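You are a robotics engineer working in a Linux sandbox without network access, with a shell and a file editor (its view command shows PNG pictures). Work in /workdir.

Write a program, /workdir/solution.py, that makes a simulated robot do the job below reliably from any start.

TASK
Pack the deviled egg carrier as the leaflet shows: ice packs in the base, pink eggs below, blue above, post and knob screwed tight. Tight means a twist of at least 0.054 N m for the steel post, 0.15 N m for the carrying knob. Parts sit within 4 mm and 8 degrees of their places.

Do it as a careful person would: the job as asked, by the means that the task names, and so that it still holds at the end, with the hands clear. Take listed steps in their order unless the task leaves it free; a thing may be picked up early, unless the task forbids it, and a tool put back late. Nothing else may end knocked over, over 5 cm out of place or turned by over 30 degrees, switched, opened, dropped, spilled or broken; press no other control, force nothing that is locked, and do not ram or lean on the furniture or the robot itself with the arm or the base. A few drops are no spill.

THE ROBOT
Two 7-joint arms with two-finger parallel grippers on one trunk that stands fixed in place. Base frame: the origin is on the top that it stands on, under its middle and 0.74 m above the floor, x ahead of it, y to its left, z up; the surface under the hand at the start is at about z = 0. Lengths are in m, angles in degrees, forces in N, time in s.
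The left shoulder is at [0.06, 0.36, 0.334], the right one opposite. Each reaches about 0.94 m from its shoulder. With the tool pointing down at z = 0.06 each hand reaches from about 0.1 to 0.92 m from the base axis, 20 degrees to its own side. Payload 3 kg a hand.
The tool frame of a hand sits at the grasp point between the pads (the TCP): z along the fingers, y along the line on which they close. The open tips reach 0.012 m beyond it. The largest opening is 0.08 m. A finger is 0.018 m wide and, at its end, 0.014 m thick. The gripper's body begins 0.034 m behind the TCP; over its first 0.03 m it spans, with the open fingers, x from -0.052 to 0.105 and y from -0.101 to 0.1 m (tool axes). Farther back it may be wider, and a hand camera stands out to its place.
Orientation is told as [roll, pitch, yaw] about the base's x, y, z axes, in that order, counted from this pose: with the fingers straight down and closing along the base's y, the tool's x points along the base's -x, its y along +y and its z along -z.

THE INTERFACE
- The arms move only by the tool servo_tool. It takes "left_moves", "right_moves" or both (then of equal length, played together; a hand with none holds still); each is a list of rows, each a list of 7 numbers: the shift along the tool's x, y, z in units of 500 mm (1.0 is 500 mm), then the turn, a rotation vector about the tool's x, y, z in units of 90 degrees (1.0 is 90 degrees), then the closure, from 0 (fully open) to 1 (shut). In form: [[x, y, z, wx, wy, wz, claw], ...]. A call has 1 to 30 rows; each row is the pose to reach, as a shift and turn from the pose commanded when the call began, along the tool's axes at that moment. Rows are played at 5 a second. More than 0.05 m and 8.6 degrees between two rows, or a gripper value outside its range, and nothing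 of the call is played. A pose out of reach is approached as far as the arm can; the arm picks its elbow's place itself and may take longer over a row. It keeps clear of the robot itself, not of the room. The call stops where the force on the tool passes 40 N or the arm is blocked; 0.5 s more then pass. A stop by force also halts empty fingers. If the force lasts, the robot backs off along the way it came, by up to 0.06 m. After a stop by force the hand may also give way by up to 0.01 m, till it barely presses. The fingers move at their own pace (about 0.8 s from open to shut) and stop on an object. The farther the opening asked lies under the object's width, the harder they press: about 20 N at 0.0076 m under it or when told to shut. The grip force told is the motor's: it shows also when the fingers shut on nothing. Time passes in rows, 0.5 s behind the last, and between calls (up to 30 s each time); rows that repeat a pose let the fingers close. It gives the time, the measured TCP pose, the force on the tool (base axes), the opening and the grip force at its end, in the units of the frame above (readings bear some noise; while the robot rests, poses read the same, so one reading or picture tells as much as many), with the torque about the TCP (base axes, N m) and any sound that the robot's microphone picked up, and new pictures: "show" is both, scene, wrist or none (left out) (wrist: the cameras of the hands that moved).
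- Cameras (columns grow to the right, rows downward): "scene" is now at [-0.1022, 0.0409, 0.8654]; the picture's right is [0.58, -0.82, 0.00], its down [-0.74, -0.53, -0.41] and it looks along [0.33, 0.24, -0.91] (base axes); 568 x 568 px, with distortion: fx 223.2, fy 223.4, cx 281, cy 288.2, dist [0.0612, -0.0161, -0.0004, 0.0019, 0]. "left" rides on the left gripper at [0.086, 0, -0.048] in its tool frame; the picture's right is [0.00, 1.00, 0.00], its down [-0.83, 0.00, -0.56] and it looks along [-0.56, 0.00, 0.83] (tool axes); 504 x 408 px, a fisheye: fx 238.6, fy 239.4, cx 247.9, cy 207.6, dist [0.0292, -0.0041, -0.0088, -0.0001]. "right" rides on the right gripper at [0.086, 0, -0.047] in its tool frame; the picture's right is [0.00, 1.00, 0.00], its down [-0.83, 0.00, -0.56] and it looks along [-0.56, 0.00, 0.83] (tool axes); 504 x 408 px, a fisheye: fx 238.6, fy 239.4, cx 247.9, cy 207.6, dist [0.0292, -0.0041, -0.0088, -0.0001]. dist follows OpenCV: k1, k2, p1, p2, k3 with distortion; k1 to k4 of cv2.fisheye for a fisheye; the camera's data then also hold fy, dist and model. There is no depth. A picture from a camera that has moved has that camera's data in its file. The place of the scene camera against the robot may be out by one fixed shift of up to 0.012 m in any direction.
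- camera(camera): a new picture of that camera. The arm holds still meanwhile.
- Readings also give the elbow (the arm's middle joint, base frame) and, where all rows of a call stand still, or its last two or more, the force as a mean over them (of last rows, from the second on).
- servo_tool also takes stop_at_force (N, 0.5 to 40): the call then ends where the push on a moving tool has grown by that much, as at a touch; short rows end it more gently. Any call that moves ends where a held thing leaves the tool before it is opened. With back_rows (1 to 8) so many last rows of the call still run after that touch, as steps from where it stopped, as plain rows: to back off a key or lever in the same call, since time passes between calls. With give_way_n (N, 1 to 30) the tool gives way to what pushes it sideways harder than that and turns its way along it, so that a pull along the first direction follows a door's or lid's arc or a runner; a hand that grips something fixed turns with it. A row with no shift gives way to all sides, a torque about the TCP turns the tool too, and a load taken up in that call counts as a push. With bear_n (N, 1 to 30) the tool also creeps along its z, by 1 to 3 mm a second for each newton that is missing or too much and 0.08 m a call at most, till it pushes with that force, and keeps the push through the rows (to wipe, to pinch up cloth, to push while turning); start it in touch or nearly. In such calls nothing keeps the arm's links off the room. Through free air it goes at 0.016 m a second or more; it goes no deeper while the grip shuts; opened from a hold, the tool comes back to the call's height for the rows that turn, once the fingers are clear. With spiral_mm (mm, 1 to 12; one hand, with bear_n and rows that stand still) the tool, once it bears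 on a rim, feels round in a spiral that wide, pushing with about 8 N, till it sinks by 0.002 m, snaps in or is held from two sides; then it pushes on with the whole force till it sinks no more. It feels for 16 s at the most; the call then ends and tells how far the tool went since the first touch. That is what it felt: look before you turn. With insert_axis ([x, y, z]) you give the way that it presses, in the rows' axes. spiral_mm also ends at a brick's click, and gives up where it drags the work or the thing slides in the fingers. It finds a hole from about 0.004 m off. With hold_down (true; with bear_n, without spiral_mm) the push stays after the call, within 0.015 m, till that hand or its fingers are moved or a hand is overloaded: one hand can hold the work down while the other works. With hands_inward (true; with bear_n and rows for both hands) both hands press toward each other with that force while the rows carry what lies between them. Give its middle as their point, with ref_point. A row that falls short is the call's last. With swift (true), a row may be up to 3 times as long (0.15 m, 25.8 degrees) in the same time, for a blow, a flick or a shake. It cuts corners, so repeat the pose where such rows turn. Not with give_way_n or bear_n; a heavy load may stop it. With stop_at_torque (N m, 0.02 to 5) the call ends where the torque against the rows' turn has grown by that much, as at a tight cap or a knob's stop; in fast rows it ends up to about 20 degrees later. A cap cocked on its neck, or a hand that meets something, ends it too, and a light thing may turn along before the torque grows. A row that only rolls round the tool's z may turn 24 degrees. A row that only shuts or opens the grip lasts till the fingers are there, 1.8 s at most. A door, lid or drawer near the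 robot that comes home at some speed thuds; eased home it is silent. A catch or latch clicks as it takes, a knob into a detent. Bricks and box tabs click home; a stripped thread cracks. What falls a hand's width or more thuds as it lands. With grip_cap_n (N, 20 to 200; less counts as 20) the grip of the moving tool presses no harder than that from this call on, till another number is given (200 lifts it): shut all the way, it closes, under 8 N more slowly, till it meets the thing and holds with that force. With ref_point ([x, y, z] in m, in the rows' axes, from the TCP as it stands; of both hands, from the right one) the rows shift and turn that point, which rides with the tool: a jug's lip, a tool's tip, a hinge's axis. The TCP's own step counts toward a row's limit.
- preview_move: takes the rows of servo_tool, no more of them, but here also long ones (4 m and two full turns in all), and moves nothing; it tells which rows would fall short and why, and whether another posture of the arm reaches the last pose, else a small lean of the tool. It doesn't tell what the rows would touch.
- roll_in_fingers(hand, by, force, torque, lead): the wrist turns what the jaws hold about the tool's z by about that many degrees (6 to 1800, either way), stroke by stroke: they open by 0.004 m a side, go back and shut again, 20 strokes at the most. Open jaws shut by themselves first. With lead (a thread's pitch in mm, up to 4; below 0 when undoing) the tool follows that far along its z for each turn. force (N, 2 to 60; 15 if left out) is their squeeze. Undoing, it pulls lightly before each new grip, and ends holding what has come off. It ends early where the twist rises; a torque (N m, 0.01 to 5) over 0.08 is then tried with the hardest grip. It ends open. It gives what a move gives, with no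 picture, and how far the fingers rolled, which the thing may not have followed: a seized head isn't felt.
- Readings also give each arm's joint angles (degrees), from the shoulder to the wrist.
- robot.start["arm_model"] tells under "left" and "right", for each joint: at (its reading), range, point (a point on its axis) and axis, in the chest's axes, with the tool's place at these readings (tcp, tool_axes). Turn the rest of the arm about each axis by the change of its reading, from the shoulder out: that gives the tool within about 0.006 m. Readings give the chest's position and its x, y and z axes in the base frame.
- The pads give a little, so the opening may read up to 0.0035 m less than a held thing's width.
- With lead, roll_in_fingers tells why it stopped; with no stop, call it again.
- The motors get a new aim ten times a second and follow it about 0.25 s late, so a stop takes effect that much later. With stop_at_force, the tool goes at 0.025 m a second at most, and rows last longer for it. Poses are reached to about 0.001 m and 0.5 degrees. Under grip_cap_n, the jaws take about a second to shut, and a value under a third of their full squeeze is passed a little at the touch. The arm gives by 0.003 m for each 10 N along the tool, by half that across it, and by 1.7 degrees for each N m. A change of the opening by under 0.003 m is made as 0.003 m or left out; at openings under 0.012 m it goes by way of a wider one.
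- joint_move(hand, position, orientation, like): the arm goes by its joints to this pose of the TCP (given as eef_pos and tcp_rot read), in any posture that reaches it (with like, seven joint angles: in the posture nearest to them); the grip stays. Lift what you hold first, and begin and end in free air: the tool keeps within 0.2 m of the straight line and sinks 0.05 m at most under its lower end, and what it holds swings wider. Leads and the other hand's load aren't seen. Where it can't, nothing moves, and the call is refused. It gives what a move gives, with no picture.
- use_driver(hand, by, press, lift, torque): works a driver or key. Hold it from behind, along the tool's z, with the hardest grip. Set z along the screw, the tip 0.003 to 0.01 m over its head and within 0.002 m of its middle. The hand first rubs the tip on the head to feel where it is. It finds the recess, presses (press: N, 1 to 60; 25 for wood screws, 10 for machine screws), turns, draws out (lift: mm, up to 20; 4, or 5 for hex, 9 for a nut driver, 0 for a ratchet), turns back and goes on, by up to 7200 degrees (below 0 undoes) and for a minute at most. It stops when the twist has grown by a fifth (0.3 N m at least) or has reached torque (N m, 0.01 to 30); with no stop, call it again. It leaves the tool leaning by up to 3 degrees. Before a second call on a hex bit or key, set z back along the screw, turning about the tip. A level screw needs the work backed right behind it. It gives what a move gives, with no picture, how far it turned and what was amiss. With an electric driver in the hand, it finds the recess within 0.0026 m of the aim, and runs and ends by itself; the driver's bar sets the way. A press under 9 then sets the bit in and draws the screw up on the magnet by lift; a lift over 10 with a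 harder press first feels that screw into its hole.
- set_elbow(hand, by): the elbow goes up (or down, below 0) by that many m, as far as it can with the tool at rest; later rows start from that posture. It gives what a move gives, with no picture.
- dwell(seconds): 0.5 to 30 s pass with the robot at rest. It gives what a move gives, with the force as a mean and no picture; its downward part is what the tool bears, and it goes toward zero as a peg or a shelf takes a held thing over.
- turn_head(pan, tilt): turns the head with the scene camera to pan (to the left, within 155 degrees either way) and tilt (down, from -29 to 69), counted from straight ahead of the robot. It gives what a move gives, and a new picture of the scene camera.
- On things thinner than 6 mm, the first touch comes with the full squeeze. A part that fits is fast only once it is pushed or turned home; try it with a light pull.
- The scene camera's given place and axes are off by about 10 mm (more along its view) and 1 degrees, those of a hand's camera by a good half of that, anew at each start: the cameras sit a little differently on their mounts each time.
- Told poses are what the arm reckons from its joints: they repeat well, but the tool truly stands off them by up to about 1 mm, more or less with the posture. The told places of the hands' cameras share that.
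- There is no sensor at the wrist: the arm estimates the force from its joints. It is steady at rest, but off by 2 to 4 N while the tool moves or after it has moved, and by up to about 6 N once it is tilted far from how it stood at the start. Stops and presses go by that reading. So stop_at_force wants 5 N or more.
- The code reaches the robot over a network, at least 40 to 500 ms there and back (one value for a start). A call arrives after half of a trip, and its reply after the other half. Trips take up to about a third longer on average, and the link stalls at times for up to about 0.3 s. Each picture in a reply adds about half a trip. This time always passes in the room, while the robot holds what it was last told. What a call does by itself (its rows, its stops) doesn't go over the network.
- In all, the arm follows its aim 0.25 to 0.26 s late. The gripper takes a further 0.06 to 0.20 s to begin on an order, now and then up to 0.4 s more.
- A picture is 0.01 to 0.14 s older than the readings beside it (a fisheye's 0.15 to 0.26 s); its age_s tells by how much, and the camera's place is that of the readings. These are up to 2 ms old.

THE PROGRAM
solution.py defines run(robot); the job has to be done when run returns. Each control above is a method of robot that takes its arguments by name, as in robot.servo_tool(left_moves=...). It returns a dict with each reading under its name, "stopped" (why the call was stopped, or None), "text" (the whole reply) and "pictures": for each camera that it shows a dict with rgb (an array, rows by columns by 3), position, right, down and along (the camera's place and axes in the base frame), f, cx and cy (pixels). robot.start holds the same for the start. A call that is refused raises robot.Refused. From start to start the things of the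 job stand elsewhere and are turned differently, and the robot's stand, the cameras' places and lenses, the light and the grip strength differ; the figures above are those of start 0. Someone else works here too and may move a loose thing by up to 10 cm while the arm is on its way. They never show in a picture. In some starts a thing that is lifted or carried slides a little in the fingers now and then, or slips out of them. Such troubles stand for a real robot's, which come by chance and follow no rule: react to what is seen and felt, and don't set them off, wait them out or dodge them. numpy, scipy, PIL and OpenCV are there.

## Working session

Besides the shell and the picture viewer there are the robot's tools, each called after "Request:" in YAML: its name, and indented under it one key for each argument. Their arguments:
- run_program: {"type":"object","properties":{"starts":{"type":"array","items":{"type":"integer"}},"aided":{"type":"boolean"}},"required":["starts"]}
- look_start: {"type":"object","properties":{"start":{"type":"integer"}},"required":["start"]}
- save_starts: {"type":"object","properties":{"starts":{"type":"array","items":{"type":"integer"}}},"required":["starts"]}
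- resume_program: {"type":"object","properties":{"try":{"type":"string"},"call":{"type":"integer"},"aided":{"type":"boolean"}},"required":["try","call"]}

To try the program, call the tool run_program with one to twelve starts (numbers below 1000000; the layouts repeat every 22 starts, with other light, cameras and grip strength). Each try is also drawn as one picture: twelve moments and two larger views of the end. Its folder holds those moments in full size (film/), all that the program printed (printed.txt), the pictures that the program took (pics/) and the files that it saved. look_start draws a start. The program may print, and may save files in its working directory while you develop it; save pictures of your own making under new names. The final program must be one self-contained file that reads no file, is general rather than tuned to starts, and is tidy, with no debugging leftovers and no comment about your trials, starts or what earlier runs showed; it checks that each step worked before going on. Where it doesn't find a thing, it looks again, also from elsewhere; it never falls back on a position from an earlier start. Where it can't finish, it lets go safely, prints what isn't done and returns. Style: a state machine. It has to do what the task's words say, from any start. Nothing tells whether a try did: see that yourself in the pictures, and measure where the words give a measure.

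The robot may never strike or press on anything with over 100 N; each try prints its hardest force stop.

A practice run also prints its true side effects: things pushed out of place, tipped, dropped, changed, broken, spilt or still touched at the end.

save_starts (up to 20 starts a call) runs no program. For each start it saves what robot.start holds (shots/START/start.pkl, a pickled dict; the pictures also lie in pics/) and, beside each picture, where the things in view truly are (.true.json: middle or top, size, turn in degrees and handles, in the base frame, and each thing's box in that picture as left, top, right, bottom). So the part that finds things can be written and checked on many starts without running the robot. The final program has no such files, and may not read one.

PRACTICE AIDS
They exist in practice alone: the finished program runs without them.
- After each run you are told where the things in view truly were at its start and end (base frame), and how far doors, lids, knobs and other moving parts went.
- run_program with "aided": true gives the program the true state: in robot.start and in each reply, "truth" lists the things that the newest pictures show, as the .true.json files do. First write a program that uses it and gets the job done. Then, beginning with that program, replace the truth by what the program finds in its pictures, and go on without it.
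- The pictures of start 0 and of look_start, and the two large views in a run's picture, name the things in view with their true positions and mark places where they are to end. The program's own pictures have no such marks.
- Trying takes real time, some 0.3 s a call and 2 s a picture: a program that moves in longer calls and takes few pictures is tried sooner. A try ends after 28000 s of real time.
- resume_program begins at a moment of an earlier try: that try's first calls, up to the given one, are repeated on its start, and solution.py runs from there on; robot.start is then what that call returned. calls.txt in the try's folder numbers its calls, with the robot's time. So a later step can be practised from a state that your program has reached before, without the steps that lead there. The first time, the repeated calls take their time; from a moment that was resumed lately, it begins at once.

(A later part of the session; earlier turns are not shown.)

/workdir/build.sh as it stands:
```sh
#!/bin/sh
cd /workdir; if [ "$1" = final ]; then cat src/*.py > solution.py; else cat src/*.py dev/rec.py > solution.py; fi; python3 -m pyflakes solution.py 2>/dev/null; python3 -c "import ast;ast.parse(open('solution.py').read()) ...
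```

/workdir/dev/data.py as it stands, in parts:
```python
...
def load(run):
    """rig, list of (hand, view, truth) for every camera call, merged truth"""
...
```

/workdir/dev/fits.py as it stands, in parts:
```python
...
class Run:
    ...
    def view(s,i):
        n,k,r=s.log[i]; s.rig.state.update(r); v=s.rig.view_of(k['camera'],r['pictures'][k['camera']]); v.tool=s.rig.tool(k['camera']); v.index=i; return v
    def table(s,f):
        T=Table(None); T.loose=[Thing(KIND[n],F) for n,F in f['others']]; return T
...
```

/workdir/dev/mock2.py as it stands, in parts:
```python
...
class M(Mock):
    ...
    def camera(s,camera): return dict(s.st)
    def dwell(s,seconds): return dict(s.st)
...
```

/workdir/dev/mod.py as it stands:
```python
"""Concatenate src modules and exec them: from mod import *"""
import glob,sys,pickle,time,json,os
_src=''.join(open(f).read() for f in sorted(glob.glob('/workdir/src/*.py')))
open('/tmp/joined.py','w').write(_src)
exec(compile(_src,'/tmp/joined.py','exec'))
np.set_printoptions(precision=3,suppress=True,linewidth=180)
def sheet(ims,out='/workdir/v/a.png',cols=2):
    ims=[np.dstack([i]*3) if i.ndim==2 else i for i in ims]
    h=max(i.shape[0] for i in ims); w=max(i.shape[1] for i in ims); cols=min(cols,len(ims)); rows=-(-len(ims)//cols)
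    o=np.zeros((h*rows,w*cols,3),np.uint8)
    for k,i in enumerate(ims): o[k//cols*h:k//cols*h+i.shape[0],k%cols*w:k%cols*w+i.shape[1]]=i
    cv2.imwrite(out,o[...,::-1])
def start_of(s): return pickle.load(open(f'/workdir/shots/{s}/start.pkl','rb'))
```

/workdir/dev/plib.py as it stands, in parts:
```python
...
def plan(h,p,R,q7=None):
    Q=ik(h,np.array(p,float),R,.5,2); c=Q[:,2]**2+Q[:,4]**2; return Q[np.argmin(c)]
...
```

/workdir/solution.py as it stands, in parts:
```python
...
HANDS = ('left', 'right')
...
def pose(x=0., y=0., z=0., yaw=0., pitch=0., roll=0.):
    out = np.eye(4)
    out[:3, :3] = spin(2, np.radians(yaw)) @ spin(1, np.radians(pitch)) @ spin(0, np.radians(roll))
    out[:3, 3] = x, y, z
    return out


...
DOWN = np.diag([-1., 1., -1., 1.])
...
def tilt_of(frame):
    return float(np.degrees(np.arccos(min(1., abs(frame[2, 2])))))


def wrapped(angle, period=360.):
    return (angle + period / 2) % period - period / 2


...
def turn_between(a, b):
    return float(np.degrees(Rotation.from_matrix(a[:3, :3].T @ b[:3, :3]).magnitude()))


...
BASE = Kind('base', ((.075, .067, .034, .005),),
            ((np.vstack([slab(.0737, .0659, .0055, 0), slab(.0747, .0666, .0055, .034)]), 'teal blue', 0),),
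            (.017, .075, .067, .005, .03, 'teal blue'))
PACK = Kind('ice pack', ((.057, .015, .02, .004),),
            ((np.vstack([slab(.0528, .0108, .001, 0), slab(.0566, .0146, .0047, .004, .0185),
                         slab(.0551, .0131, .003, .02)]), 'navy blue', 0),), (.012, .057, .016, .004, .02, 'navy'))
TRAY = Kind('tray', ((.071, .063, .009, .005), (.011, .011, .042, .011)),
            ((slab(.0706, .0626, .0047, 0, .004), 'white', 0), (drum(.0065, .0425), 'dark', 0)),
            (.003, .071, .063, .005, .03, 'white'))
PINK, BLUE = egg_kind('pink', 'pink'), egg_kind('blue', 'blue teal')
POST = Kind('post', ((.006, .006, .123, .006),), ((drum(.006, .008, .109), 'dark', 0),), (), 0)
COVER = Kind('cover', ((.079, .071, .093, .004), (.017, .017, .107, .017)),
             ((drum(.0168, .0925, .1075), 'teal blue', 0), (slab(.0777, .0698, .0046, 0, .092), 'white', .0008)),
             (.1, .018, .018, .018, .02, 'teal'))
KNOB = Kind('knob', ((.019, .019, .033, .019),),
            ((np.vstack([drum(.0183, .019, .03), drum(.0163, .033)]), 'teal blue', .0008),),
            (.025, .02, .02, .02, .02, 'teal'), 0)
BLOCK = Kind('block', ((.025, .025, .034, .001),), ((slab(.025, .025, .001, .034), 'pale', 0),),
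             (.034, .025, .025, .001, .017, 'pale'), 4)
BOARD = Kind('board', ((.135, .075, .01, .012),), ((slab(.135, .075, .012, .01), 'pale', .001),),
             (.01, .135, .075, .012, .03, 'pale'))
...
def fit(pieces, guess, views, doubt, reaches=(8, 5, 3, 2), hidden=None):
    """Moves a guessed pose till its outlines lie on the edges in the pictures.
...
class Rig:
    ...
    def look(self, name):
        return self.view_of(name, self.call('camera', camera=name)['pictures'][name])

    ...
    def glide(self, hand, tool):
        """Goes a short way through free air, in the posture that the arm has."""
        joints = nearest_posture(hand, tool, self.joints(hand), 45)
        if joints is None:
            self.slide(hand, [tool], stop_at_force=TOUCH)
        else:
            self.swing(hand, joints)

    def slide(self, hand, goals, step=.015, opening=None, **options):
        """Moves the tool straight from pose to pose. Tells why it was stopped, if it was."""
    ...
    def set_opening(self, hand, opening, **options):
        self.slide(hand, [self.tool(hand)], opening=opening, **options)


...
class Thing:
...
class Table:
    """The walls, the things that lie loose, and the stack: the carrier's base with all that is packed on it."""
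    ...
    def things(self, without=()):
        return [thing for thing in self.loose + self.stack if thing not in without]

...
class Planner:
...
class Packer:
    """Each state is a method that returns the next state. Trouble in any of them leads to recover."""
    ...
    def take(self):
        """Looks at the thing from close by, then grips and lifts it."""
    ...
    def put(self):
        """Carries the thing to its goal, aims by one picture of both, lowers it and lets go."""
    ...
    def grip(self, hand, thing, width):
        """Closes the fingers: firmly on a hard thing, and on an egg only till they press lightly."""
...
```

```bash
cd /workdir && cat > dev/rec.py <<'E'


class Recorder:
    """Development only: logs every call and reply, and every close fit."""
    def __init__(self, robot):
        import time
        self.r, self.start, self.Refused, self.log, self.t0, self.clock = robot, robot.start, robot.Refused, [('start', {}, robot.start)], time.time(), time.time
        self.fits, self.notes, self.marks = [], [], []
        if not all(h in (robot.start.get('pictures') or {}) for h in HANDS):
            pictures = {h: self.camera(camera=h)['pictures'][h] for h in HANDS}
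            self.start = dict(self.log[-1][2], pictures=pictures); self.log[0] = ('start', {}, self.start)
    def __getattr__(self, name):
        def call(**k):
            try:
                reply = getattr(self.r, name)(**k)
            except self.Refused as e:
                self.log.append((name, k, str(e))); self.notes.append((len(self.log) - 1, 'refused ' + str(e)[:150])); raise
            self.log.append((name, k, reply)); return reply
        return call
    def save(self, rig):
        import pickle, time
        cams = {n: (c.fix, c.wood) for n, c in rig.cameras.items()}
        pickle.dump(self.log, open('log.pkl', 'wb')); pickle.dump(dict(fits=self.fits, notes=self.notes, cams=cams, marks=self.marks), open('dev.pkl', 'wb'))
        open('notes.txt', 'w').write('\n'.join(f'{i:4d} {n}' for i, n in self.notes) + '\n')
        print('calls', len(self.log), 'real', round(self.clock() - self.t0), 'cpu', round(time.process_time()))


def snapshot(packer):
    t = packer.table; plain = lambda things: [dict(vars(x), kind=x.kind.name, frame=x.frame.tolist()) for x in things]
    return dict(walls=t.walls.tolist(), stands=np.array(t.stands).tolist(), clutter=np.array(t.clutter).tolist(), loose=plain(t.loose), stack=plain(t.stack),
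                parked={h: j.tolist() for h, j in packer.parked.items()}, cams={n: (c.fix.tolist(), None if c.wood is None else c.wood.tolist()) for n, c in packer.rig.cameras.items()})


def restore(packer, s):
    kinds = {k.name: k for k in (BASE, PACK, TRAY, PINK, BLUE, POST, COVER, KNOB, BLOCK, BOARD)}
    made = lambda things: [Thing(**{k: v for k, v in dict(x, kind=kinds[x['kind']], frame=np.array(x['frame'])).items() if k in Thing.__dataclass_fields__}) for x in things]
    t = packer.table = Table(np.array(s['walls'])); t.stands, t.clutter, t.loose, t.stack = s['stands'], s['clutter'], made(s['loose']), made(s['stack'])
    packer.parked.update({h: np.array(j) for h, j in s['parked'].items()}); packer.planner = Planner(t, packer.parked)
    for n, (fix, wood) in s['cams'].items(): packer.rig.cameras[n].fix, packer.rig.cameras[n].wood = np.array(fix), None if wood is None else np.array(wood)


def run(robot):
    import sys, traceback
    rec = Recorder(robot); packer = Packer(rec); G = globals(); plain = G['sighted']; look = packer.rig.look
    def looked(name):
        view = look(name); view.index = len(rec.log) - 1; return view
    def logged(thing, views, table, *a, **k):
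        out = plain(thing, views, table, *a, **k)
        f = sys._getframe(1); f = f.f_back if f.f_code.co_name == 'look_for' else f
        rec.fits.append(dict(state=f.f_code.co_name, step=len(table.stack), held=packer.holding and packer.plan.thing is thing, kind=thing.kind.name, guess=thing.frame.copy(), views=[getattr(v, 'index', None) for v in views], args=a, kw=k, out=out,
                             others=[(t.kind.name, t.frame.copy()) for t in table.things([thing])]))
        return out
    def say(words):
        rec.notes.append((len(rec.log) - 1, f'{packer.rig.state["time"]:5.0f} s  {words}'))
        if words.startswith(('trouble', 'not ', 'the carrier')): print(rec.notes[-1][1][:110])
    chosen = G['next_move']
    def moved(planner, joints):
        p, step = chosen(planner, joints)
        if p: say(f'PLAN {p.hand} {p.thing.kind.name} at {p.thing.frame[:3, 3].round(3)} lean {tilt_of(p.take.tool):.0f} width {p.grip.width:.3f} cost {p.cost:.1f} ' + ('' if step else f'to {p.put.tool[:2, 3].round(3)}'))
        return p, step
    choose = packer.choose
    def choose_():
        rec.marks.append((packer.rig.state['time'], snapshot(packer)))
        if len(packer.table.stack) >= G.get('STOP_AT', 99): return None
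        return choose()
    choose_.__name__ = 'choose'
    packer.rig.look, G['sighted'], packer.say, G['next_move'], packer.choose = looked, logged, say, moved, choose_
    if 'RESUME' in G:
        restore(packer, G['RESUME']); packer.get_bearings = choose_
    try:
        G['probe'](packer) if 'probe' in G else packer.run()
    except Exception:
        rec.notes.append((len(rec.log) - 1, traceback.format_exc())); print(traceback.format_exc()[-600:])
    finally:
        rec.save(packer.rig)
E
cat > dev/resume.py <<'E'
"""resume.py RUN TIME [STOP_AT] [probe file]: builds a solution that goes on from the last choose at or before that sim time."""
import sys,pickle,glob,os
d=sorted(glob.glob(f'/workdir/runs/*{sys.argv[1]}'))[-1]
t,s=[m for m in pickle.load(open(d+'/dev.pkl','rb'))['marks'] if m[0]<=float(sys.argv[2])+1][-1]
call=min((abs(float(l.split()[1])-t),-int(l.split()[0])) for l in open(d+'/calls.txt'))
os.system('/workdir/build.sh >/dev/null')
with open('/workdir/solution.py','a') as f:
    f.write(f'\nRESUME = {s!r}\n')
    if len(sys.argv)>3: f.write(f'STOP_AT = {sys.argv[3]}\n')
    if len(sys.argv)>4: f.write(open(sys.argv[4]).read())
print('try',os.path.basename(d),'call',-call[1],'time',t,'stack',len(s['stack']))
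E
cat > dev/qlib.py <<'E'


def st(rig,h,tag=''):
    s=rig.state; print(tag,round(s['time']),np.round(np.array(s[h+'_eef_pos'])*1000,1).tolist(),'F',s[h+'_ft_force'],f"w{s[h+'_gripper_width']*1000:.1f} g{s[h+'_grip_force']}",(s['stopped'] or '')[:60])
def truths(rig,h,*names):
    T=rig.call('camera',camera=h)['truth']; return [t for t in T if any(n in t['name'] for n in names)]
def tp(t): return pose(*t['centre'][:2],t['foot_top_z'][0],t['yaw'])
def rel(rig,h,name):
    T=truths(rig,h,'base',name); b=[t for t in T if 'base' in t['name']][0]; B=tp(b)
    L=[t for t in T if name in t['name'] and np.hypot(*(np.array(t['centre'])-b['centre'])[:2])<.08]
    print('  base',b['centre'][:2],b['yaw'],[(((np.linalg.inv(B)@np.r_[t['centre'],1])[:3]*1000).round(0).tolist(),wrapped(t['yaw']-b['yaw'],180),t['tilt']) for t in L]); return B,L
E
cat > dev/q1.py <<'E'
def probe(packer):
    rig=packer.rig; h=min(HANDS,key=lambda h:rig.tool(h)[2,3])
    B,L=rel(rig,h,'pack'); t=max(L,key=lambda t:t['centre'][2]); P=pose(*t['centre'][:2],.026,t['yaw'])
    tool=min((P@pose(z=.012,yaw=y)@DOWN for y in (0,180)),key=lambda T:turn_between(T,rig.tool(h)))
    rig.set_opening(h,0.,grip_cap_n=200)
    rig.glide(h,tool@pose(z=-.03))
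    for N in (3,6):
        rig.slide(h,[tool@pose(z=.003)],stop_at_force=5); st(rig,h,'touch')
        a=np.linspace(0,4*np.pi,17); rows=[[.003*np.cos(x)/.5,.002*np.sin(x)/.5,0,0,0,0,1] for x in a]+[[0,0,0,0,0,0,1]]*3
        rig.call('servo_tool',**{h+'_moves':rows},bear_n=N); st(rig,h,f'rub{N}')
        rig.slide(h,[tool@pose(z=-.03)]); rel(rig,h,'pack')
E
./build.sh; cat dev/qlib.py dev/q1.py >> solution.py
```

```text
1875 solution.py
```

Request:
resume_program:
  try: "027_start7"
  call: 59
  aided: true

```text
start 7: the program crashed; ended at 101 s after 2 calls; force stops 0; side effects: none; picture: runs/028_start7/film.png
truly, at the start (base frame, m): carrier base middle [0.297, 0.145, 0.017], turned -90.0 degrees; ice pack middle [0.136, 0.121, 0.01], turned 32.0 degrees; ice pack middle [0.475, 0.148, 0.01], turned -88.0 degrees; egg tray middle [0.27, -0.036, 0.021], turned -86.0 degrees; pink deviled egg middle [0.411, 0.097, 0.016], turned 150.0 degrees; pink deviled egg middle [0.418, 0.242, 0.019], turned 6.0 degrees; pink deviled egg middle [0.311, 0.497, 0.016], turned -133.0 degrees; pink deviled egg middle [0.423, 0.519, 0.016], turned -119.0 degrees; egg tray middle [0.434, -0.041, 0.021], turned -83.0 degrees; blue deviled egg middle [0.153, 0.248, 0.016], turned 28.0 degrees; blue deviled egg middle [0.293, 0.307, 0.026], turned -98.0 degrees; blue deviled egg middle [0.414, 0.383, 0.026], turned 115.0 degrees; blue deviled egg middle [0.235, 0.401, 0.026], turned -61.0 degrees; clear cover middle [0.403, -0.255, 0.054], turned -176.0 degrees; steel post middle [0.263, -0.17, 0.066], turned -89.0 degrees; carrying knob middle [0.154, -0.162, 0.017], turned 121.0 degrees
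truly, at the end (base frame, m): carrier base middle [0.297, 0.145, 0.017], turned -90.0 degrees; ice pack middle [0.264, 0.144, 0.016], turned 91.0 degrees; ice pack middle [0.33, 0.147, 0.019], turned -90.0 degrees; egg tray middle [0.27, -0.036, 0.021], turned -86.0 degrees; pink deviled egg middle [0.411, 0.097, 0.016], turned 150.0 degrees; pink deviled egg middle [0.418, 0.242, 0.019], turned 6.0 degrees; pink deviled egg middle [0.311, 0.497, 0.016], turned -133.0 degrees; pink deviled egg middle [0.423, 0.519, 0.016], turned -119.0 degrees; egg tray middle [0.434, -0.041, 0.021], turned -83.0 degrees; blue deviled egg middle [0.153, 0.248, 0.016], turned 28.0 degrees; blue deviled egg middle [0.293, 0.307, 0.026], turned -98.0 degrees; blue deviled egg middle [0.414, 0.383, 0.026], turned 115.0 degrees; blue deviled egg middle [0.235, 0.401, 0.026], turned -61.0 degrees; clear cover middle [0.403, -0.255, 0.054], turned -176.0 degrees; steel post middle [0.263, -0.17, 0.066], turned -89.0 degrees; carrying knob middle [0.154, -0.162, 0.017], turned 121.0 degrees
Traceback (most recent call last):
  File "solution.py", line 1844, in run
    rec = Recorder(robot); packer = Packer(rec); G = globals(); plain = G['sighted']; look = packer.rig.look
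                                    ~~~~~~^^^^^
  File "solution.py", line 1459, in __init__
    self.rig = Rig(robot)
               ~~~^^^^^^^
  File "solution.py", line 807, in __init__
    self.asked = {hand: self.opening(hand) for hand in HANDS}
                        ~~~~~~~~~~~~^^^^^^
  File "solution.py", line 830, in opening
    return float(self.state[hand + '_gripper_width'])
                 ~~~~~~~~~~^^^^^^^^^^^^^^^^^^^^^^^^^
KeyError: 'left_gripper_width'
```

Request:
resume_program:
  try: "027_start0"
  call: 93
  aided: true

```text
start 0: the program crashed; ended at 167 s after 2 calls; force stops 0; side effects: none; picture: runs/029_start0/film.png
truly, at the start (base frame, m): carrier base middle [0.301, 0.43, 0.017], turned -89.0 degrees; ice pack middle [0.414, 0.416, 0.01], turned -83.0 degrees; ice pack middle [0.47, 0.419, 0.01], turned -90.0 degrees; egg tray middle [0.183, 0.202, 0.021], turned -4.0 degrees; pink deviled egg middle [0.382, 0.609, 0.026], turned 149.0 degrees; pink deviled egg middle [0.311, 0.766, 0.016], turned -42.0 degrees; pink deviled egg middle [0.298, 0.646, 0.026], turned 96.0 degrees; egg tray middle [0.424, 0.264, 0.021], turned -88.0 degrees; blue deviled egg middle [0.27, 0.562, 0.026], turned 85.0 degrees; blue deviled egg middle [0.144, 0.465, 0.016], turned -64.0 degrees; blue deviled egg middle [0.168, 0.662, 0.016], turned -176.0 degrees; blue deviled egg middle [0.42, 0.535, 0.016], turned 173.0 degrees; clear cover middle [0.545, 0.069, 0.054], turned 107.0 degrees; steel post middle [0.238, 0.073, 0.066], turned -78.0 degrees; carrying knob middle [0.389, 0.041, 0.017], turned 161.0 degrees; blue dye cup middle [0.472, -0.143, 0.038], turned -90.0 degrees
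truly, at the end (base frame, m): carrier base middle [0.302, 0.431, 0.017], turned -89.0 degrees; ice pack middle [0.269, 0.431, 0.016], turned 91.0 degrees; ice pack middle [0.336, 0.43, 0.019], turned -89.0 degrees; egg tray middle [0.183, 0.202, 0.021], turned -4.0 degrees; pink deviled egg middle [0.076, 0.568, 0.016], turned 59.0 degrees; pink deviled egg middle [0.382, 0.609, 0.026], turned 149.0 degrees; pink deviled egg middle [0.311, 0.766, 0.016], turned -42.0 degrees; pink deviled egg middle [0.298, 0.646, 0.026], turned 96.0 degrees; egg tray middle [0.424, 0.264, 0.021], turned -88.0 degrees; blue deviled egg middle [0.27, 0.562, 0.026], turned 85.0 degrees; blue deviled egg middle [0.144, 0.465, 0.016], turned -64.0 degrees; blue deviled egg middle [0.168, 0.662, 0.016], turned -176.0 degrees; blue deviled egg middle [0.42, 0.535, 0.016], turned 173.0 degrees; clear cover middle [0.545, 0.069, 0.054], turned 107.0 degrees; steel post middle [0.238, 0.073, 0.066], turned -78.0 degrees; carrying knob middle [0.389, 0.041, 0.017], turned 161.0 degrees
Traceback (most recent call last):
  File "solution.py", line 1844, in run
    rec = Recorder(robot); packer = Packer(rec); G = globals(); plain = G['sighted']; look = packer.rig.look
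                                    ~~~~~~^^^^^
  File "solution.py", line 1459, in __init__
    self.rig = Rig(robot)
               ~~~^^^^^^^
  File "solution.py", line 807, in __init__
    self.asked = {hand: self.opening(hand) for hand in HANDS}
                        ~~~~~~~~~~~~^^^^^^
  File "solution.py", line 830, in opening
    return float(self.state[hand + '_gripper_width'])
                 ~~~~~~~~~~^^^^^^^^^^^^^^^^^^^^^^^^^
KeyError: 'left_gripper_width'
```

```bash
cd /workdir && python3 - <<'E'
s=open('dev/rec.py').read()
s=s.replace("""            self.start = dict(self.log[-1][2], pictures=pictures); self.log""","""            self.start = dict(self.dwell(seconds=.5), pictures=pictures); self.log""")
open('dev/rec.py','w').write(s)
s=open('dev/fits.py').read()
s=s.replace("""        n,k,r=s.log[i]; s.rig.state.update(r); v=""","""        for _,_,r in s.log[:i+1]: s.rig.state.update(r if isinstance(r,dict) else {})
        n,k,r=s.log[i]; v=""")
open('dev/fits.py','w').write(s)
E
./build.sh; cat dev/qlib.py dev/q1.py >> solution.py
```

```text
1875 solution.py
```

Request:
resume_program:
  try: "027_start7"
  call: 59
  aided: true

```text
start 7: the program ran to its end; ended at 123 s after 14 calls; force stops 0; side effects: none; picture: runs/030_start7/film.png
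truly, at the start (base frame, m): carrier base middle [0.297, 0.145, 0.017], turned -90.0 degrees; ice pack middle [0.136, 0.121, 0.01], turned 32.0 degrees; ice pack middle [0.475, 0.148, 0.01], turned -88.0 degrees; egg tray middle [0.27, -0.036, 0.021], turned -86.0 degrees; pink deviled egg middle [0.411, 0.097, 0.016], turned 150.0 degrees; pink deviled egg middle [0.418, 0.242, 0.019], turned 6.0 degrees; pink deviled egg middle [0.311, 0.497, 0.016], turned -133.0 degrees; pink deviled egg middle [0.423, 0.519, 0.016], turned -119.0 degrees; egg tray middle [0.434, -0.041, 0.021], turned -83.0 degrees; blue deviled egg middle [0.153, 0.248, 0.016], turned 28.0 degrees; blue deviled egg middle [0.293, 0.307, 0.026], turned -98.0 degrees; blue deviled egg middle [0.414, 0.383, 0.026], turned 115.0 degrees; blue deviled egg middle [0.235, 0.401, 0.026], turned -61.0 degrees; clear cover middle [0.403, -0.255, 0.054], turned -176.0 degrees; steel post middle [0.263, -0.17, 0.066], turned -89.0 degrees; carrying knob middle [0.154, -0.162, 0.017], turned 121.0 degrees
truly, at the end (base frame, m): carrier base middle [0.297, 0.145, 0.017], turned -89.0 degrees; ice pack middle [0.264, 0.144, 0.016], turned 91.0 degrees; ice pack middle [0.331, 0.145, 0.016], turned -89.0 degrees; egg tray middle [0.27, -0.036, 0.021], turned -86.0 degrees; pink deviled egg middle [0.411, 0.097, 0.016], turned 150.0 degrees; pink deviled egg middle [0.418, 0.242, 0.019], turned 6.0 degrees; pink deviled egg middle [0.311, 0.497, 0.016], turned -133.0 degrees; pink deviled egg middle [0.423, 0.519, 0.016], turned -119.0 degrees; egg tray middle [0.434, -0.041, 0.021], turned -83.0 degrees; blue deviled egg middle [0.153, 0.248, 0.016], turned 28.0 degrees; blue deviled egg middle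 [0.293, 0.307, 0.026], turned -98.0 degrees; blue deviled egg middle [0.414, 0.383, 0.026], turned 115.0 degrees; blue deviled egg middle [0.235, 0.401, 0.026], turned -61.0 degrees; clear cover middle [0.403, -0.255, 0.054], turned -176.0 degrees; steel post middle [0.263, -0.17, 0.066], turned -89.0 degrees; carrying knob middle [0.154, -0.162, 0.017], turned 121.0 degrees
  base [0.297, 0.145] -90.0 [([1.0, -33.0, 16.0], 1.0, 0), ([-2.0, 33.0, 19.0], 0.0, 3)]
touch 107 [330.0, 147.0, 41.1] F [-0.7, -3.4, 0.2] w0.0 g23.8 stopped in row 3 (right hand): the force on the tool changed
rub3 112 [331.3, 146.6, 37.7] F [-1.4, -3.4, 3.5] w0.0 g23.8 
  base [0.297, 0.145] -89.0 [([0.0, -33.0, 16.0], 0.0, 0), ([1.0, 34.0, 16.0], 0.0, 0)]
touch 116 [330.1, 147.3, 37.6] F [-0.3, -0.6, -1.4] w0.0 g23.6 stopped in row 3 (right hand): the force on the tool changed
rub6 121 [330.8, 147.8, 37.8] F [0.6, -3.6, 6.4] w0.0 g24.0 
  base [0.297, 0.145] -89.0 [([0.0, -33.0, 16.0], 0.0, 0), ([1.0, 34.0, 16.0], 0.0, 0)]
calls 15 real 39 cpu 1
```

```bash
cd /workdir && export OMP_NUM_THREADS=1; cat > /tmp/t1.py <<'E'
import sys; sys.path.insert(0,'/workdir/dev')
from fits import *
R=Run('027_start7')
sheet([R.view(i).rgb for i in (150,156,167,349,371,381)],cols=3)
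E
python3 /tmp/t1.py; python3 dev/calls.py 027_start7 350 371 | cut -c1-250
```

```text
350 620 servo r 1r [1, 1, 0] w0  p [296.2, 142.0, 184.1] [-0.2, 15.5, 75.4] F [-0.6, -2.6, -3.2] w11.3 g31.6  
351 624 servo r 5r [-18, 0, 62] w0 stop7.0 p [296.7, 143.4, 123.4] [-0.1, 15.3, 75.4] F [0.0, -0.9, -1.1] w11.3 g31.4 stopped in row 5 (right hand): the force on the tool changed by as muc 
352 625 servo r 1r [0, 0, 0] w29  p [296.8, 142.4, 123.3] [-0.1, 15.4, 75.4] F [0.1, -0.8, -0.9] w29.4 g0.1  
353 627 servo r 4r [0, 0, -30] w29  p [297.8, 150.6, 152.6] [-0.1, 15.4, 75.4] F [0.6, -0.7, -4.0] w29.4 g0.1  
354 628 joint r  p [301.7, 161.3, 195.6] [-0.1, 15.3, 75.4] F [-0.6, -2.5, -3.8] w29.4 g0.1  
355 cam
356 630 servo r 1r [0, 0, 0] w33  p [301.7, 161.3, 195.3] [-0.1, 15.4, 75.4] F [-0.7, -2.5, -3.5] w33.4 g0.1  
357 632 joint r  p [296.4, 144.0, 198.3] [0.1, 0.1, 105.4] F [-0.3, -0.1, -0.4] w33.4 g0.1  
358 cam
359 634 joint r  p [297.8, 143.6, 157.8] [0.1, 0.1, 105.5] F [0.4, -2.0, 0.0] w33.4 g0.1  
360 636 servo r 3r [-1, 0, 35] w33 stop7.0 p [297.8, 144.3, 122.8] [0.0, 0.0, 105.0] F [-1.1, 0.1, -1.9] w33.4 g0.0  
361 686 roll_ r  p [297.3, 143.5, 120.1] [-0.2, -0.8, 104.3] F [-0.6, 1.3, -3.2] w19.3 g0.1  ['fingers rolled: 720.0', 'strokes: 6']
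362 687 servo r 1r [0, 0, 0] w33  p [297.3, 143.5, 120.1] [-0.2, -0.8, 104.3] F [-0.7, 1.2, -3.1] w33.4 g0.0  
363 688 joint r  p [297.9, 143.4, 119.9] [-0.1, 0.0, 105.1] F [-0.5, -0.6, -1.9] w33.4 g0.0  
364 723 roll_ r  p [297.7, 144.0, 118.3] [0.1, -0.3, 97.6] F [-0.4, -1.2, -3.1] w19.5 g0.1 the twist at the wrist rose to the torque asked for ['fingers rolled: 354.0', 'strokes: 5']
365 724 servo r 1r [0, 0, 0] w33  p [297.8, 144.0, 118.2] [0.1, -0.3, 97.6] F [-0.3, -1.4, -3.1] w33.6 g0.0  
366 726 joint r  p [298.0, 143.7, 118.4] [-0.1, 0.0, 105.3] F [-2.2, 0.4, -3.1] w33.6 g0.0  
367 727 servo r 1r [0, 0, 0] w0 grip30.0 p [297.6, 143.7, 118.8] [0.0, 0.0, 105.2] F [-2.0, 0.2, -2.8] w11.3 g32.2  
368 729 servo r 6r [0, 0, 0] w0 bear6 p [299.1, 145.3, 118.1] [-0.2, -0.3, 65.8] F [1.1, -1.3, 7.2] w11.5 g32.0  
369 730 servo r 1r [0, 0, 0] w33  p [299.1, 145.3, 118.0] [-0.1, -0.3, 65.9] F [-1.0, -0.3, -0.7] w33.6 g0.1  
370 732 servo r 4r [0, 0, -30] w33  p [297.7, 144.2, 144.0] [-0.1, -0.3, 65.4] F [0.2, -1.0, -2.4] w33.6 g0.1  
371 733 joint r  p [299.2, 145.4, 193.3] [-0.1, -0.3, 65.8] F [-1.2, -1.6, -2.8] w33.6 g0.1  Traceback (most recent call last):
  File "/tmp/t1.py", line 4, in <module>
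    sheet([R.view(i).rgb for i in (150,156,167,349,371,381)],cols=3)
           ~~~~~~^^^
  File "/workdir/dev/fits.py", line 22, in view
    n,k,r=s.log[i]; v=s.rig.view_of(k['camera'],r['pictures'][k['camera']]); v.tool=s.rig.tool(k['camera']); v.index=i; return v
                                    ~^^^^^^^^^^
KeyError: 'camera'
```

View /workdir/v/a.png

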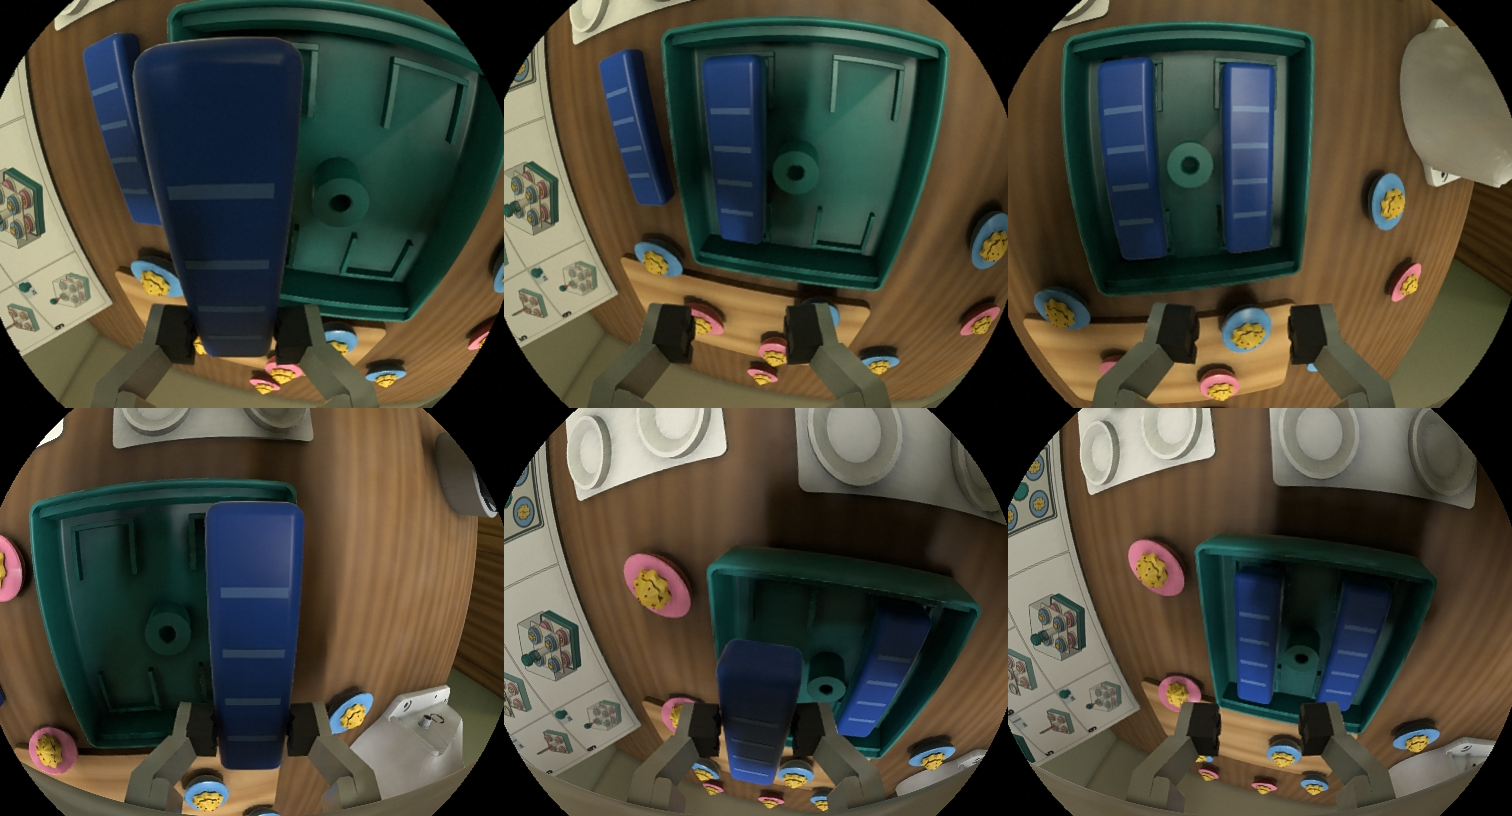

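```bash
cd /workdir && export OMP_NUM_THREADS=1; sed -i 's/(150,156,167,349,371,381)/(150,167,358,381)/; s/cols=3/cols=2/' /tmp/t1.py; python3 /tmp/t1.py
```

```text
(no output)
```

View /workdir/v/a.png

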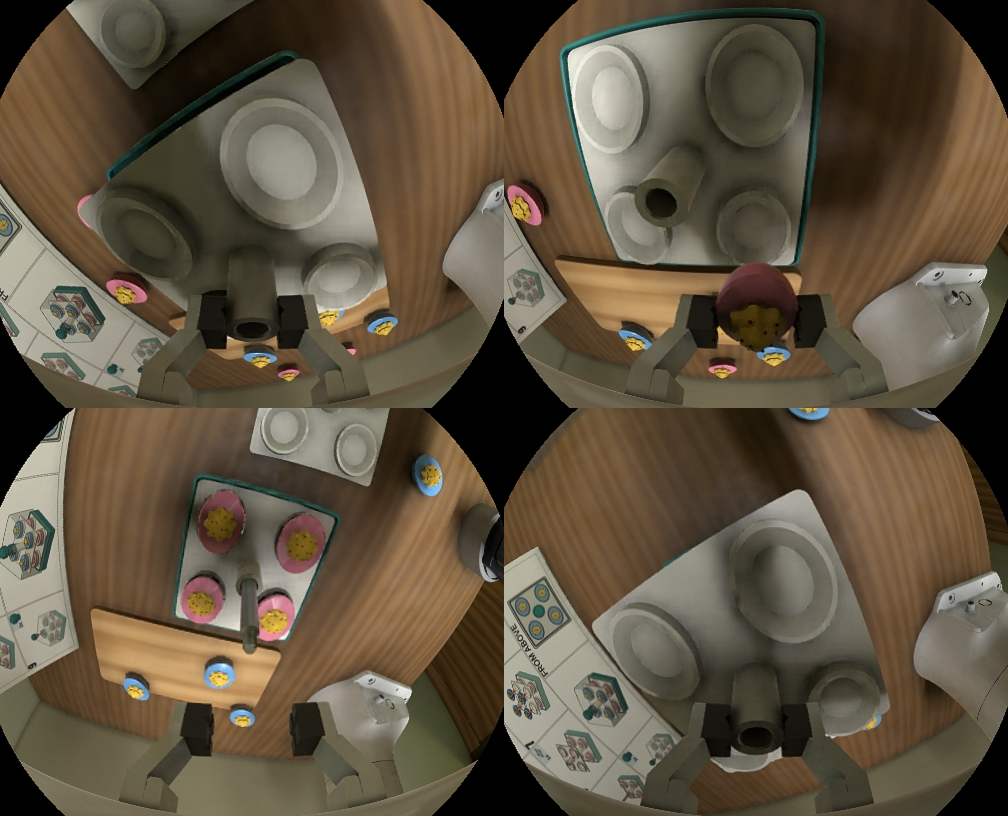

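```bash
cd /workdir && grep -h -i "roll\|yaws" runs/01[5-9]*/printed.txt runs/02[0-3]*/printed.txt | sed -e 's/\[[-0-9., ]*\] \[[-0-9., ]*\] F \[[-0-9., ]*\]//' | cut -c1-230 | head -60
```

```text
roll 359.8  M [0.54, -0.1, 0.07] w 0.0569 0.0 | None | ['hardest press of base, trunk or arm so far: 192 N', 'stops so far: 5, the hardest at 40 N', 'fingers rolled: 360.0', 'strokes: 4']
roll 390.7  M [0.39, 0.07, 0.17] w 0.0569 0.0 | None | ['hardest press of base, trunk or arm so far: 192 N', 'stops so far: 5, the hardest at 40 N', 'fingers rolled: 360.0', 'strokes: 4']
roll 422.6  M [0.16, 0.1, 0.26] w 0.0567 0.0 | None | ['hardest press of base, trunk or arm so far: 192 N', 'stops so far: 5, the hardest at 40 N', 'fingers rolled: 360.0', 'strokes: 4']
roll 454.6  M [0.3, 0.12, 0.15] w 0.0567 0.1 | None | ['hardest press of base, trunk or arm so far: 192 N', 'stops so far: 5, the hardest at 40 N', 'fingers rolled: 360.0', 'strokes: 4']
roll 485.5  M [0.2, -0.11, 0.14] w 0.0567 0.1 ['fingers rolled: 360.0', 'strokes: 4']
roll 517.7  M [0.17, -0.08, 0.21] w 0.0567 0.1 ['fingers rolled: 360.0', 'strokes: 4']
roll 544.9  M [0.05, -0.06, 0.29] w 0.0561 0.0 ['fingers rolled: 119.0', 'strokes: 4', 'stopped: the twist at the wrist rose to the torque asked for']
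roll 558.0  M [0.19, 0.05, 0.29] w 0.0571 0.0 ['fingers rolled: 2.0', 'strokes: 2', 'stopped: the twist at the wrist rose to the torque asked for']
roll 571.3  M [0.68, -0.11, -0.01] w 0.0571 0.1 ['fingers rolled: 1.0', 'strokes: 2', 'stopped: the twist at the wrist rose to the torque asked for']
   yaws [('base', -105.0, 0.0), ('knob', -34.0, 0.131)]
   yaws [('base', -105.0, 0.0), ('knob', -46.0, 0.131)]
   yaws [('base', -105.0, 0.0), ('knob', -58.0, 0.131)]
   yaws [('base', -114.0, 0.0), ('knob', -70.0, 0.131)]
   yaws [('base', -114.0, 0.0), ('knob', -72.0, 0.131)]
   yaws [('base', -115.0, 0.0), ('knob', -82.0, 0.131)]
   yaws [('base', -115.0, 0.0), ('knob', -96.0, 0.131)]
   yaws [('base', -115.0, 0.0), ('knob', -105.0, 0.131)]
   yaws [('base', -107.0, 0.0), ('knob', -117.0, 0.131)]
   yaws [('base', -107.0, 0.0), ('knob', -117.0, 0.131)]
   yaws [('base', -111.0, 0.0), ('knob', -128.0, 0.131)]
   yaws [('base', -111.0, 0.0), ('knob', -144.0, 0.131)]
   yaws [('base', -112.0, 0.0), ('knob', -146.0, 0.131)]
   yaws [('base', -112.0, 0.0), ('knob', -146.0, 0.131)]
   yaws [('base', -112.0, 0.0), ('knob', -146.0, 0.131)]
   yaws [('base', -114.0, 0.0), ('knob', -149.0, 0.131)]
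   yaws [('base', -116.0, 0.0), ('knob', -151.0, 0.131)]
   yaws [('base', -122.0, 0.0), ('knob', -157.0, 0.131)]
   yaws [('base', -122.0, 0.0), ('knob', -157.0, 0.131)]
   yaws [('base', -122.0, 0.0), ('knob', -157.0, 0.131)]
   yaws [('base', -137.0, 0.0), ('knob', -172.0, 0.131)]
   yaws [('base', -146.0, 0.0), ('knob', 179.0, 0.131)]
   yaws [('base', -153.0, 0.0), ('knob', 172.0, 0.131)]
   yaws [('base', -149.0, 0.0), ('knob', 176.0, 0.131)]
   yaws [('base', -149.0, 0.0), ('knob', 176.0, 0.131)]
   yaws [('base', -148.0, 0.0), ('knob', 177.0, 0.131)]
   yaws [('base', -148.0, 0.0), ('knob', 177.0, 0.131)]
   yaws [('base', -148.0, 0.0), ('knob', 177.0, 0.131)]
   yaws [('base', -103.0, 0.0), ('post', -76.0, 0.02), ('knob', 121.0, 0.0)]
   yaws [('base', -103.0, 0.0), ('post', -77.0, 0.02), ('knob', 121.0, 0.0)]
   yaws [('base', -103.0, 0.0), ('post', -77.0, 0.02), ('knob', 121.0, 0.0)]
   yaws [('base', -103.0, 0.0), ('post', -77.0, 0.02), ('knob', 121.0, 0.0)]
   yaws [('base', -104.0, 0.0), ('post', -78.0, 0.02), ('knob', 121.0, 0.0)]
   yaws [('base', -106.0, 0.0), ('post', -79.0, 0.02), ('knob', 121.0, 0.0)]
```

```bash
cd /workdir && for r in 019 021 022; do echo == $r; sed -e 's/\[[-0-9., ]*\] F \[[-0-9., ]*\]//' -e 's/\[.hardest[^]]*N., .stops[^]]*N.,/[/' runs/${r}_start7/printed.txt | cut -c1-170 | head -48; done; cat dev/p14.py dev/p15.py
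```

```text
== 019
grip 575.8 [0.2969, 0.1508, 0.1581]  M [0.27, -0.2, 0.17] w 0.0367 32.0 []
turn 577.2 [0.2969, 0.1508, 0.1581]  M [0.2, -0.19, 0.36] w 0.0367 32.0 []
   yaws [('base', -105.0, 0.0), ('knob', -34.0, 0.131)]
turn 579.0 [0.2969, 0.1508, 0.1581]  M [0.19, -0.26, 0.4] w 0.0367 32.7 []
turn 580.4 [0.2969, 0.1508, 0.1581]  M [0.24, -0.21, 0.26] w 0.0367 31.9 []
turn 581.8 [0.2969, 0.1508, 0.1581]  M [0.11, 0.14, 0.3] w 0.0367 31.8 []
   yaws [('base', -105.0, 0.0), ('knob', -46.0, 0.131)]
turn 583.6 [0.2969, 0.1508, 0.1581]  M [0.03, 0.03, 0.33] w 0.0367 31.9 []
turn 585.0 [0.2969, 0.1508, 0.1581]  M [-0.05, 0.17, 0.36] w 0.0367 32.5 []
turn 586.4 [0.2968, 0.1508, 0.1581]  M [0.09, -0.12, 0.57] w 0.0367 31.7 []
   yaws [('base', -105.0, 0.0), ('knob', -58.0, 0.131)]
turn 588.2 [0.2969, 0.1507, 0.1581]  M [-0.01, 0.11, 0.26] w 0.0367 32.4 []
turn 589.6 [0.2966, 0.1509, 0.1581]  M [0.31, 0.03, 0.25] w 0.0367 31.5 []
turn 591.0 [0.2967, 0.1508, 0.1581]  M [0.12, 0.04, 0.33] w 0.0367 32.2 []
   yaws [('base', -114.0, 0.0), ('knob', -70.0, 0.131)]
bear 593.8 [0.2968, 0.1512, 0.158]  M [-0.02, 0.23, 0.2] w 0.0367 31.9 []
turn 595.2 [0.2966, 0.1515, 0.1571]  M [0.08, 0.15, 0.64] w 0.037 32.3 []
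turn 596.5 [0.2966, 0.1521, 0.1556]  M [0.18, 0.07, 0.33] w 0.037 32.3 []
turn 598.0 [0.2968, 0.1525, 0.154]  M [0.33, -0.11, 0.42] w 0.0367 32.2 []
   yaws [('base', -114.0, 0.0), ('knob', -72.0, 0.131)]
turn 599.8 [0.2968, 0.1532, 0.1539]  M [0.33, -0.27, 0.61] w 0.0367 31.3 []
turn 601.2 [0.2969, 0.1532, 0.1535]  M [0.22, 0.13, 0.6] w 0.0367 31.5 []
turn 602.5 [0.2971, 0.1535, 0.1531]  M [0.15, 0.08, 0.65] w 0.0367 31.3 []
   yaws [('base', -115.0, 0.0), ('knob', -82.0, 0.131)]
turn 604.4 [0.2973, 0.1535, 0.1529]  M [0.1, -0.07, 0.65] w 0.0367 32.4 []
turn 605.8 [0.2974, 0.1536, 0.1528]  M [0.3, -0.31, 0.63] w 0.0367 32.4 []
turn 607.1 [0.2976, 0.1536, 0.1526]  M [0.28, -0.33, 0.53] w 0.0367 32.2 []
   yaws [('base', -115.0, 0.0), ('knob', -96.0, 0.131)]
turn 608.9 [0.2976, 0.1534, 0.1523]  M [0.14, -0.18, 0.73] w 0.0367 32.3 []
turn 610.3 [0.2978, 0.1535, 0.1518]  M [0.15, -0.04, 0.82] w 0.037 32.1 []
turn 611.7 [0.2983, 0.1534, 0.151]  M [0.11, 0.06, 0.61] w 0.0372 31.9 []
   yaws [('base', -115.0, 0.0), ('knob', -105.0, 0.131)]
== 021
bear 528.6 [0.2969, 0.1522, 0.1588]  M [0.15, 0.11, 0.08] w 0.037 32.1 []
55.7 0.1588 13.4 0.42 [('base', -103.0), ('knob', 13.0)] 
51.7 0.1587 12.5 0.26  
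47.7 0.1587 10.7 0.35  
43.5 0.1587 12.1 0.24 [('base', -103.0), ('knob', 1.0)] 
39.6 0.1587 12.5 0.26  
35.7 0.1587 13.2 0.21  
31.7 0.1587 11.6 0.24 [('base', -103.0), ('knob', -11.0)] 
27.7 0.1586 13.6 0.22  
23.9 0.1586 10.9 0.15  
19.9 0.1586 10.6 0.4 [('base', -104.0), ('knob', -23.0)] 
16.0 0.1586 9.7 0.39  
11.9 0.1586 11.2 0.33  
7.7 0.1586 12.5 0.32 [('base', -104.0), ('knob', -35.0)] 
3.8 0.1585 13.6 0.31  
-0.2 0.1585 12.8 0.26  
-4.2 0.1585 10.6 0.1 [('base', -104.0), ('knob', -46.0)] 
-8.1 0.1586 11.3 0.21  
-11.9 0.1585 11.3 0.55  
-16.0 0.1585 11.4 0.42 [('base', -104.0), ('knob', -58.0)] 
-20.0 0.1585 11.1 0.54  
-24.0 0.1582 10.8 0.36  
-27.8 0.1577 12.0 0.37 [('base', -104.0), ('knob', -64.0)] 
-31.9 0.1574 10.9 0.41  
-35.9 0.1573 11.1 0.39  
-40.0 0.157 12.9 0.27 [('base', -104.0), ('knob', -73.0)] 
-44.1 0.1569 10.8 0.45  
-47.8 0.1569 10.5 0.29  
-51.9 0.1567 12.8 0.37 [('base', -104.0), ('knob', -84.0)] 
-55.8 0.1566 13.4 0.53  
-59.8 0.1566 11.1 0.41  
-63.8 0.1565 12.3 0.35 [('base', -105.0), ('knob', -95.0)] 
-67.7 0.1565 13.0 0.35  
-71.8 0.1566 12.6 0.43  
-75.9 0.1563 9.8 0.44 [('base', -106.0), ('knob', -106.0)] 
-79.7 0.1562 10.5 0.51  
-83.7 0.1561 10.4 0.37  
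-87.8 0.156 9.9 0.48 [('base', -107.0), ('knob', -117.0)] 
-89.3 0.1559 10.4 0.41  
-89.6 0.1559 10.4 0.27  
-89.7 0.1559 10.3 0.24 [('base', -107.0), ('knob', -118.0)] 
-89.7 0.1559 10.3 0.21  
-89.8 0.1559 10.3 0.21  
-89.8 0.1558 10.3 0.19 [('base', -107.0), ('knob', -118.0)] 
-89.8 0.1558 10.2 0.18  
-89.8 0.1558 10.1 0.17  
-89.9 0.1558 10.1 0.15 [('base', -107.0), ('knob', -118.0)] 
-89.9 0.1558 10.2 0.16  
== 022
short right [0.298, 0.153, 0.16] [-0.001 -0.001 -0.005]
   yaws [('base', -107.0, 0.0), ('knob', -117.0, 0.131)]
   yaws [('base', -107.0, 0.0), ('knob', -117.0, 0.131)]
["right joints allow a turn about the tool's z of: [180.0, -180.0]"]
["right joints allow a turn about the tool's z of: [170.0, -180.0]"]
["right joints allow a turn about the tool's z of: [170.0, -190.0]"]
["right joints allow a turn about the tool's z of: [160.0, -190.0]"]
["right joints allow a turn about the tool's z of: [160.0, -200.0]"]
["right joints allow a turn about the tool's z of: [150.0, -200.0]"]
["right joints allow a turn about the tool's z of: [150.0, -210.0]"]
["right joints allow a turn about the tool's z of: [140.0, -210.0]"]
61.0 0.1546 0.631
   yaws [('base', -111.0, 0.0), ('knob', -128.0, 0.131)]
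["right joints allow a turn about the tool's z of: [140.0, -220.0]"]
["right joints allow a turn about the tool's z of: [130.0, -220.0]"]
["right joints allow a turn about the tool's z of: [130.0, -230.0]"]
["right joints allow a turn about the tool's z of: [120.0, -230.0]"]
["right joints allow a turn about the tool's z of: [120.0, -240.0]"]
["right joints allow a turn about the tool's z of: [110.0, -240.0]"]
["right joints allow a turn about the tool's z of: [110.0, -250.0]"]
["right joints allow a turn about the tool's z of: [100.0, -250.0]"]
20.9 0.153 0.656
   yaws [('base', -111.0, 0.0), ('knob', -144.0, 0.131)]
["right joints allow a turn about the tool's z of: [100.0, -260.0]"]
["right joints allow a turn about the tool's z of: [90.0, -260.0]"]
["right joints allow a turn about the tool's z of: [90.0, -270.0]"]
["right joints allow a turn about the tool's z of: [80.0, -270.0]"]
["right joints allow a turn about the tool's z of: [80.0, -280.0]"]
["right joints allow a turn about the tool's z of: [70.0, -280.0]"]
["right joints allow a turn about the tool's z of: [70.0, -290.0]"]
["right joints allow a turn about the tool's z of: [60.0, -300.0]"]
-19.6 0.149 0.644
   yaws [('base', -112.0, 0.0), ('knob', -146.0, 0.131)]
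short right [0.298, 0.153, 0.16] [-0.002  0.    -0.005]
   yaws [('base', -112.0, 0.0), ('knob', -146.0, 0.131)]
   yaws [('base', -112.0, 0.0), ('knob', -146.0, 0.131)]
["right joints allow a turn about the tool's z of: [180.0, -180.0]"]
["right joints allow a turn about the tool's z of: [170.0, -180.0]"]
["right joints allow a turn about the tool's z of: [170.0, -190.0]"]
["right joints allow a turn about the tool's z of: [170.0, -190.0]"]
["right joints allow a turn about the tool's z of: [160.0, -200.0]"]
["right joints allow a turn about the tool's z of: [160.0, -200.0]"]
["right joints allow a turn about the tool's z of: [150.0, -210.0]"]
["right joints allow a turn about the tool's z of: [150.0, -210.0]"]
61.3 0.1542 0.622
   yaws [('base', -114.0, 0.0), ('knob', -149.0, 0.131)]
["right joints allow a turn about the tool's z of: [140.0, -220.0]"]
["right joints allow a turn about the tool's z of: [140.0, -230.0]"]
def run(robot):
    g=Rig(robot); h='right'
    g.call('dwell',seconds=.5); g.grip(h,W(.055))
    for s in range(4):
        g.go(h,[.298,.153,.16],down(g.last[h+'_tcp_rot'][2]+70)); g.go(h,[.298,.153,.158],down(100))
        g.go(h,[.298,.153,.2],down(100));yaws(robot.camera(camera='right')); yaws(robot.camera(camera='scene'));g.go(h,[.298,.153,.158],down(100))
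        g.grip(h,1)
        g.call('servo_tool',right_moves=[[0,0,0,0,0,0,1]]*8,bear_n=12)
        for k in range(3):
            m=[]
            for j in range(8):
                l=g.call('servo_tool',right_moves=[[0,0,0,0,0,5/90,1]]*4,bear_n=12); m.append(l[h+'_moment'][2])
                s=[x for x in l['text'].split('\n') if not x.startswith(('left_','right_','chest','head','time','taken','hardest','stops so'))]
                if s: print(s)
            print(l[h+'_tcp_rot'][2],l[h+'_eef_pos'][2],round(np.mean(m),3)); yaws(robot.camera(camera='right'))
        g.grip(h,W(.055))
def run(robot):
    g=Rig(robot); h='left'
    g.call('dwell',seconds=.5); y=g.last[h+'_tcp_rot'][2]
    g.go(h,[.296,.1525,.119],down(10),claw=W(.02))
    m=[g.call('servo_tool',left_moves=[[0,0,0,0,0,2/90,g.claw[h]]]*4)[h+'_moment'][2] for j in range(6)]; print('free',np.mean(m))
    g.grip(h,1)
    g.call('servo_tool',left_moves=[[0,0,0,0,0,0,1]]*8,bear_n=7); st(g,h,'bear')
    for k in range(6):
        m=[]
        for j in range(5):
            l=g.call('servo_tool',left_moves=[[0,0,0,0,0,6/90,1]]*4); m.append(l[h+'_moment'][2])
            s=[x for x in l['text'].split('\n') if not x.startswith(('left_','right_','chest','head','time','taken','hardest','stops so','left joints'))]
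            if s: print(s)
        print(l[h+'_tcp_rot'][2],l[h+'_eef_pos'][2],l[h+'_ft_force'][2],round(np.mean(m),3)); yaws(robot.camera(camera='left'))
```

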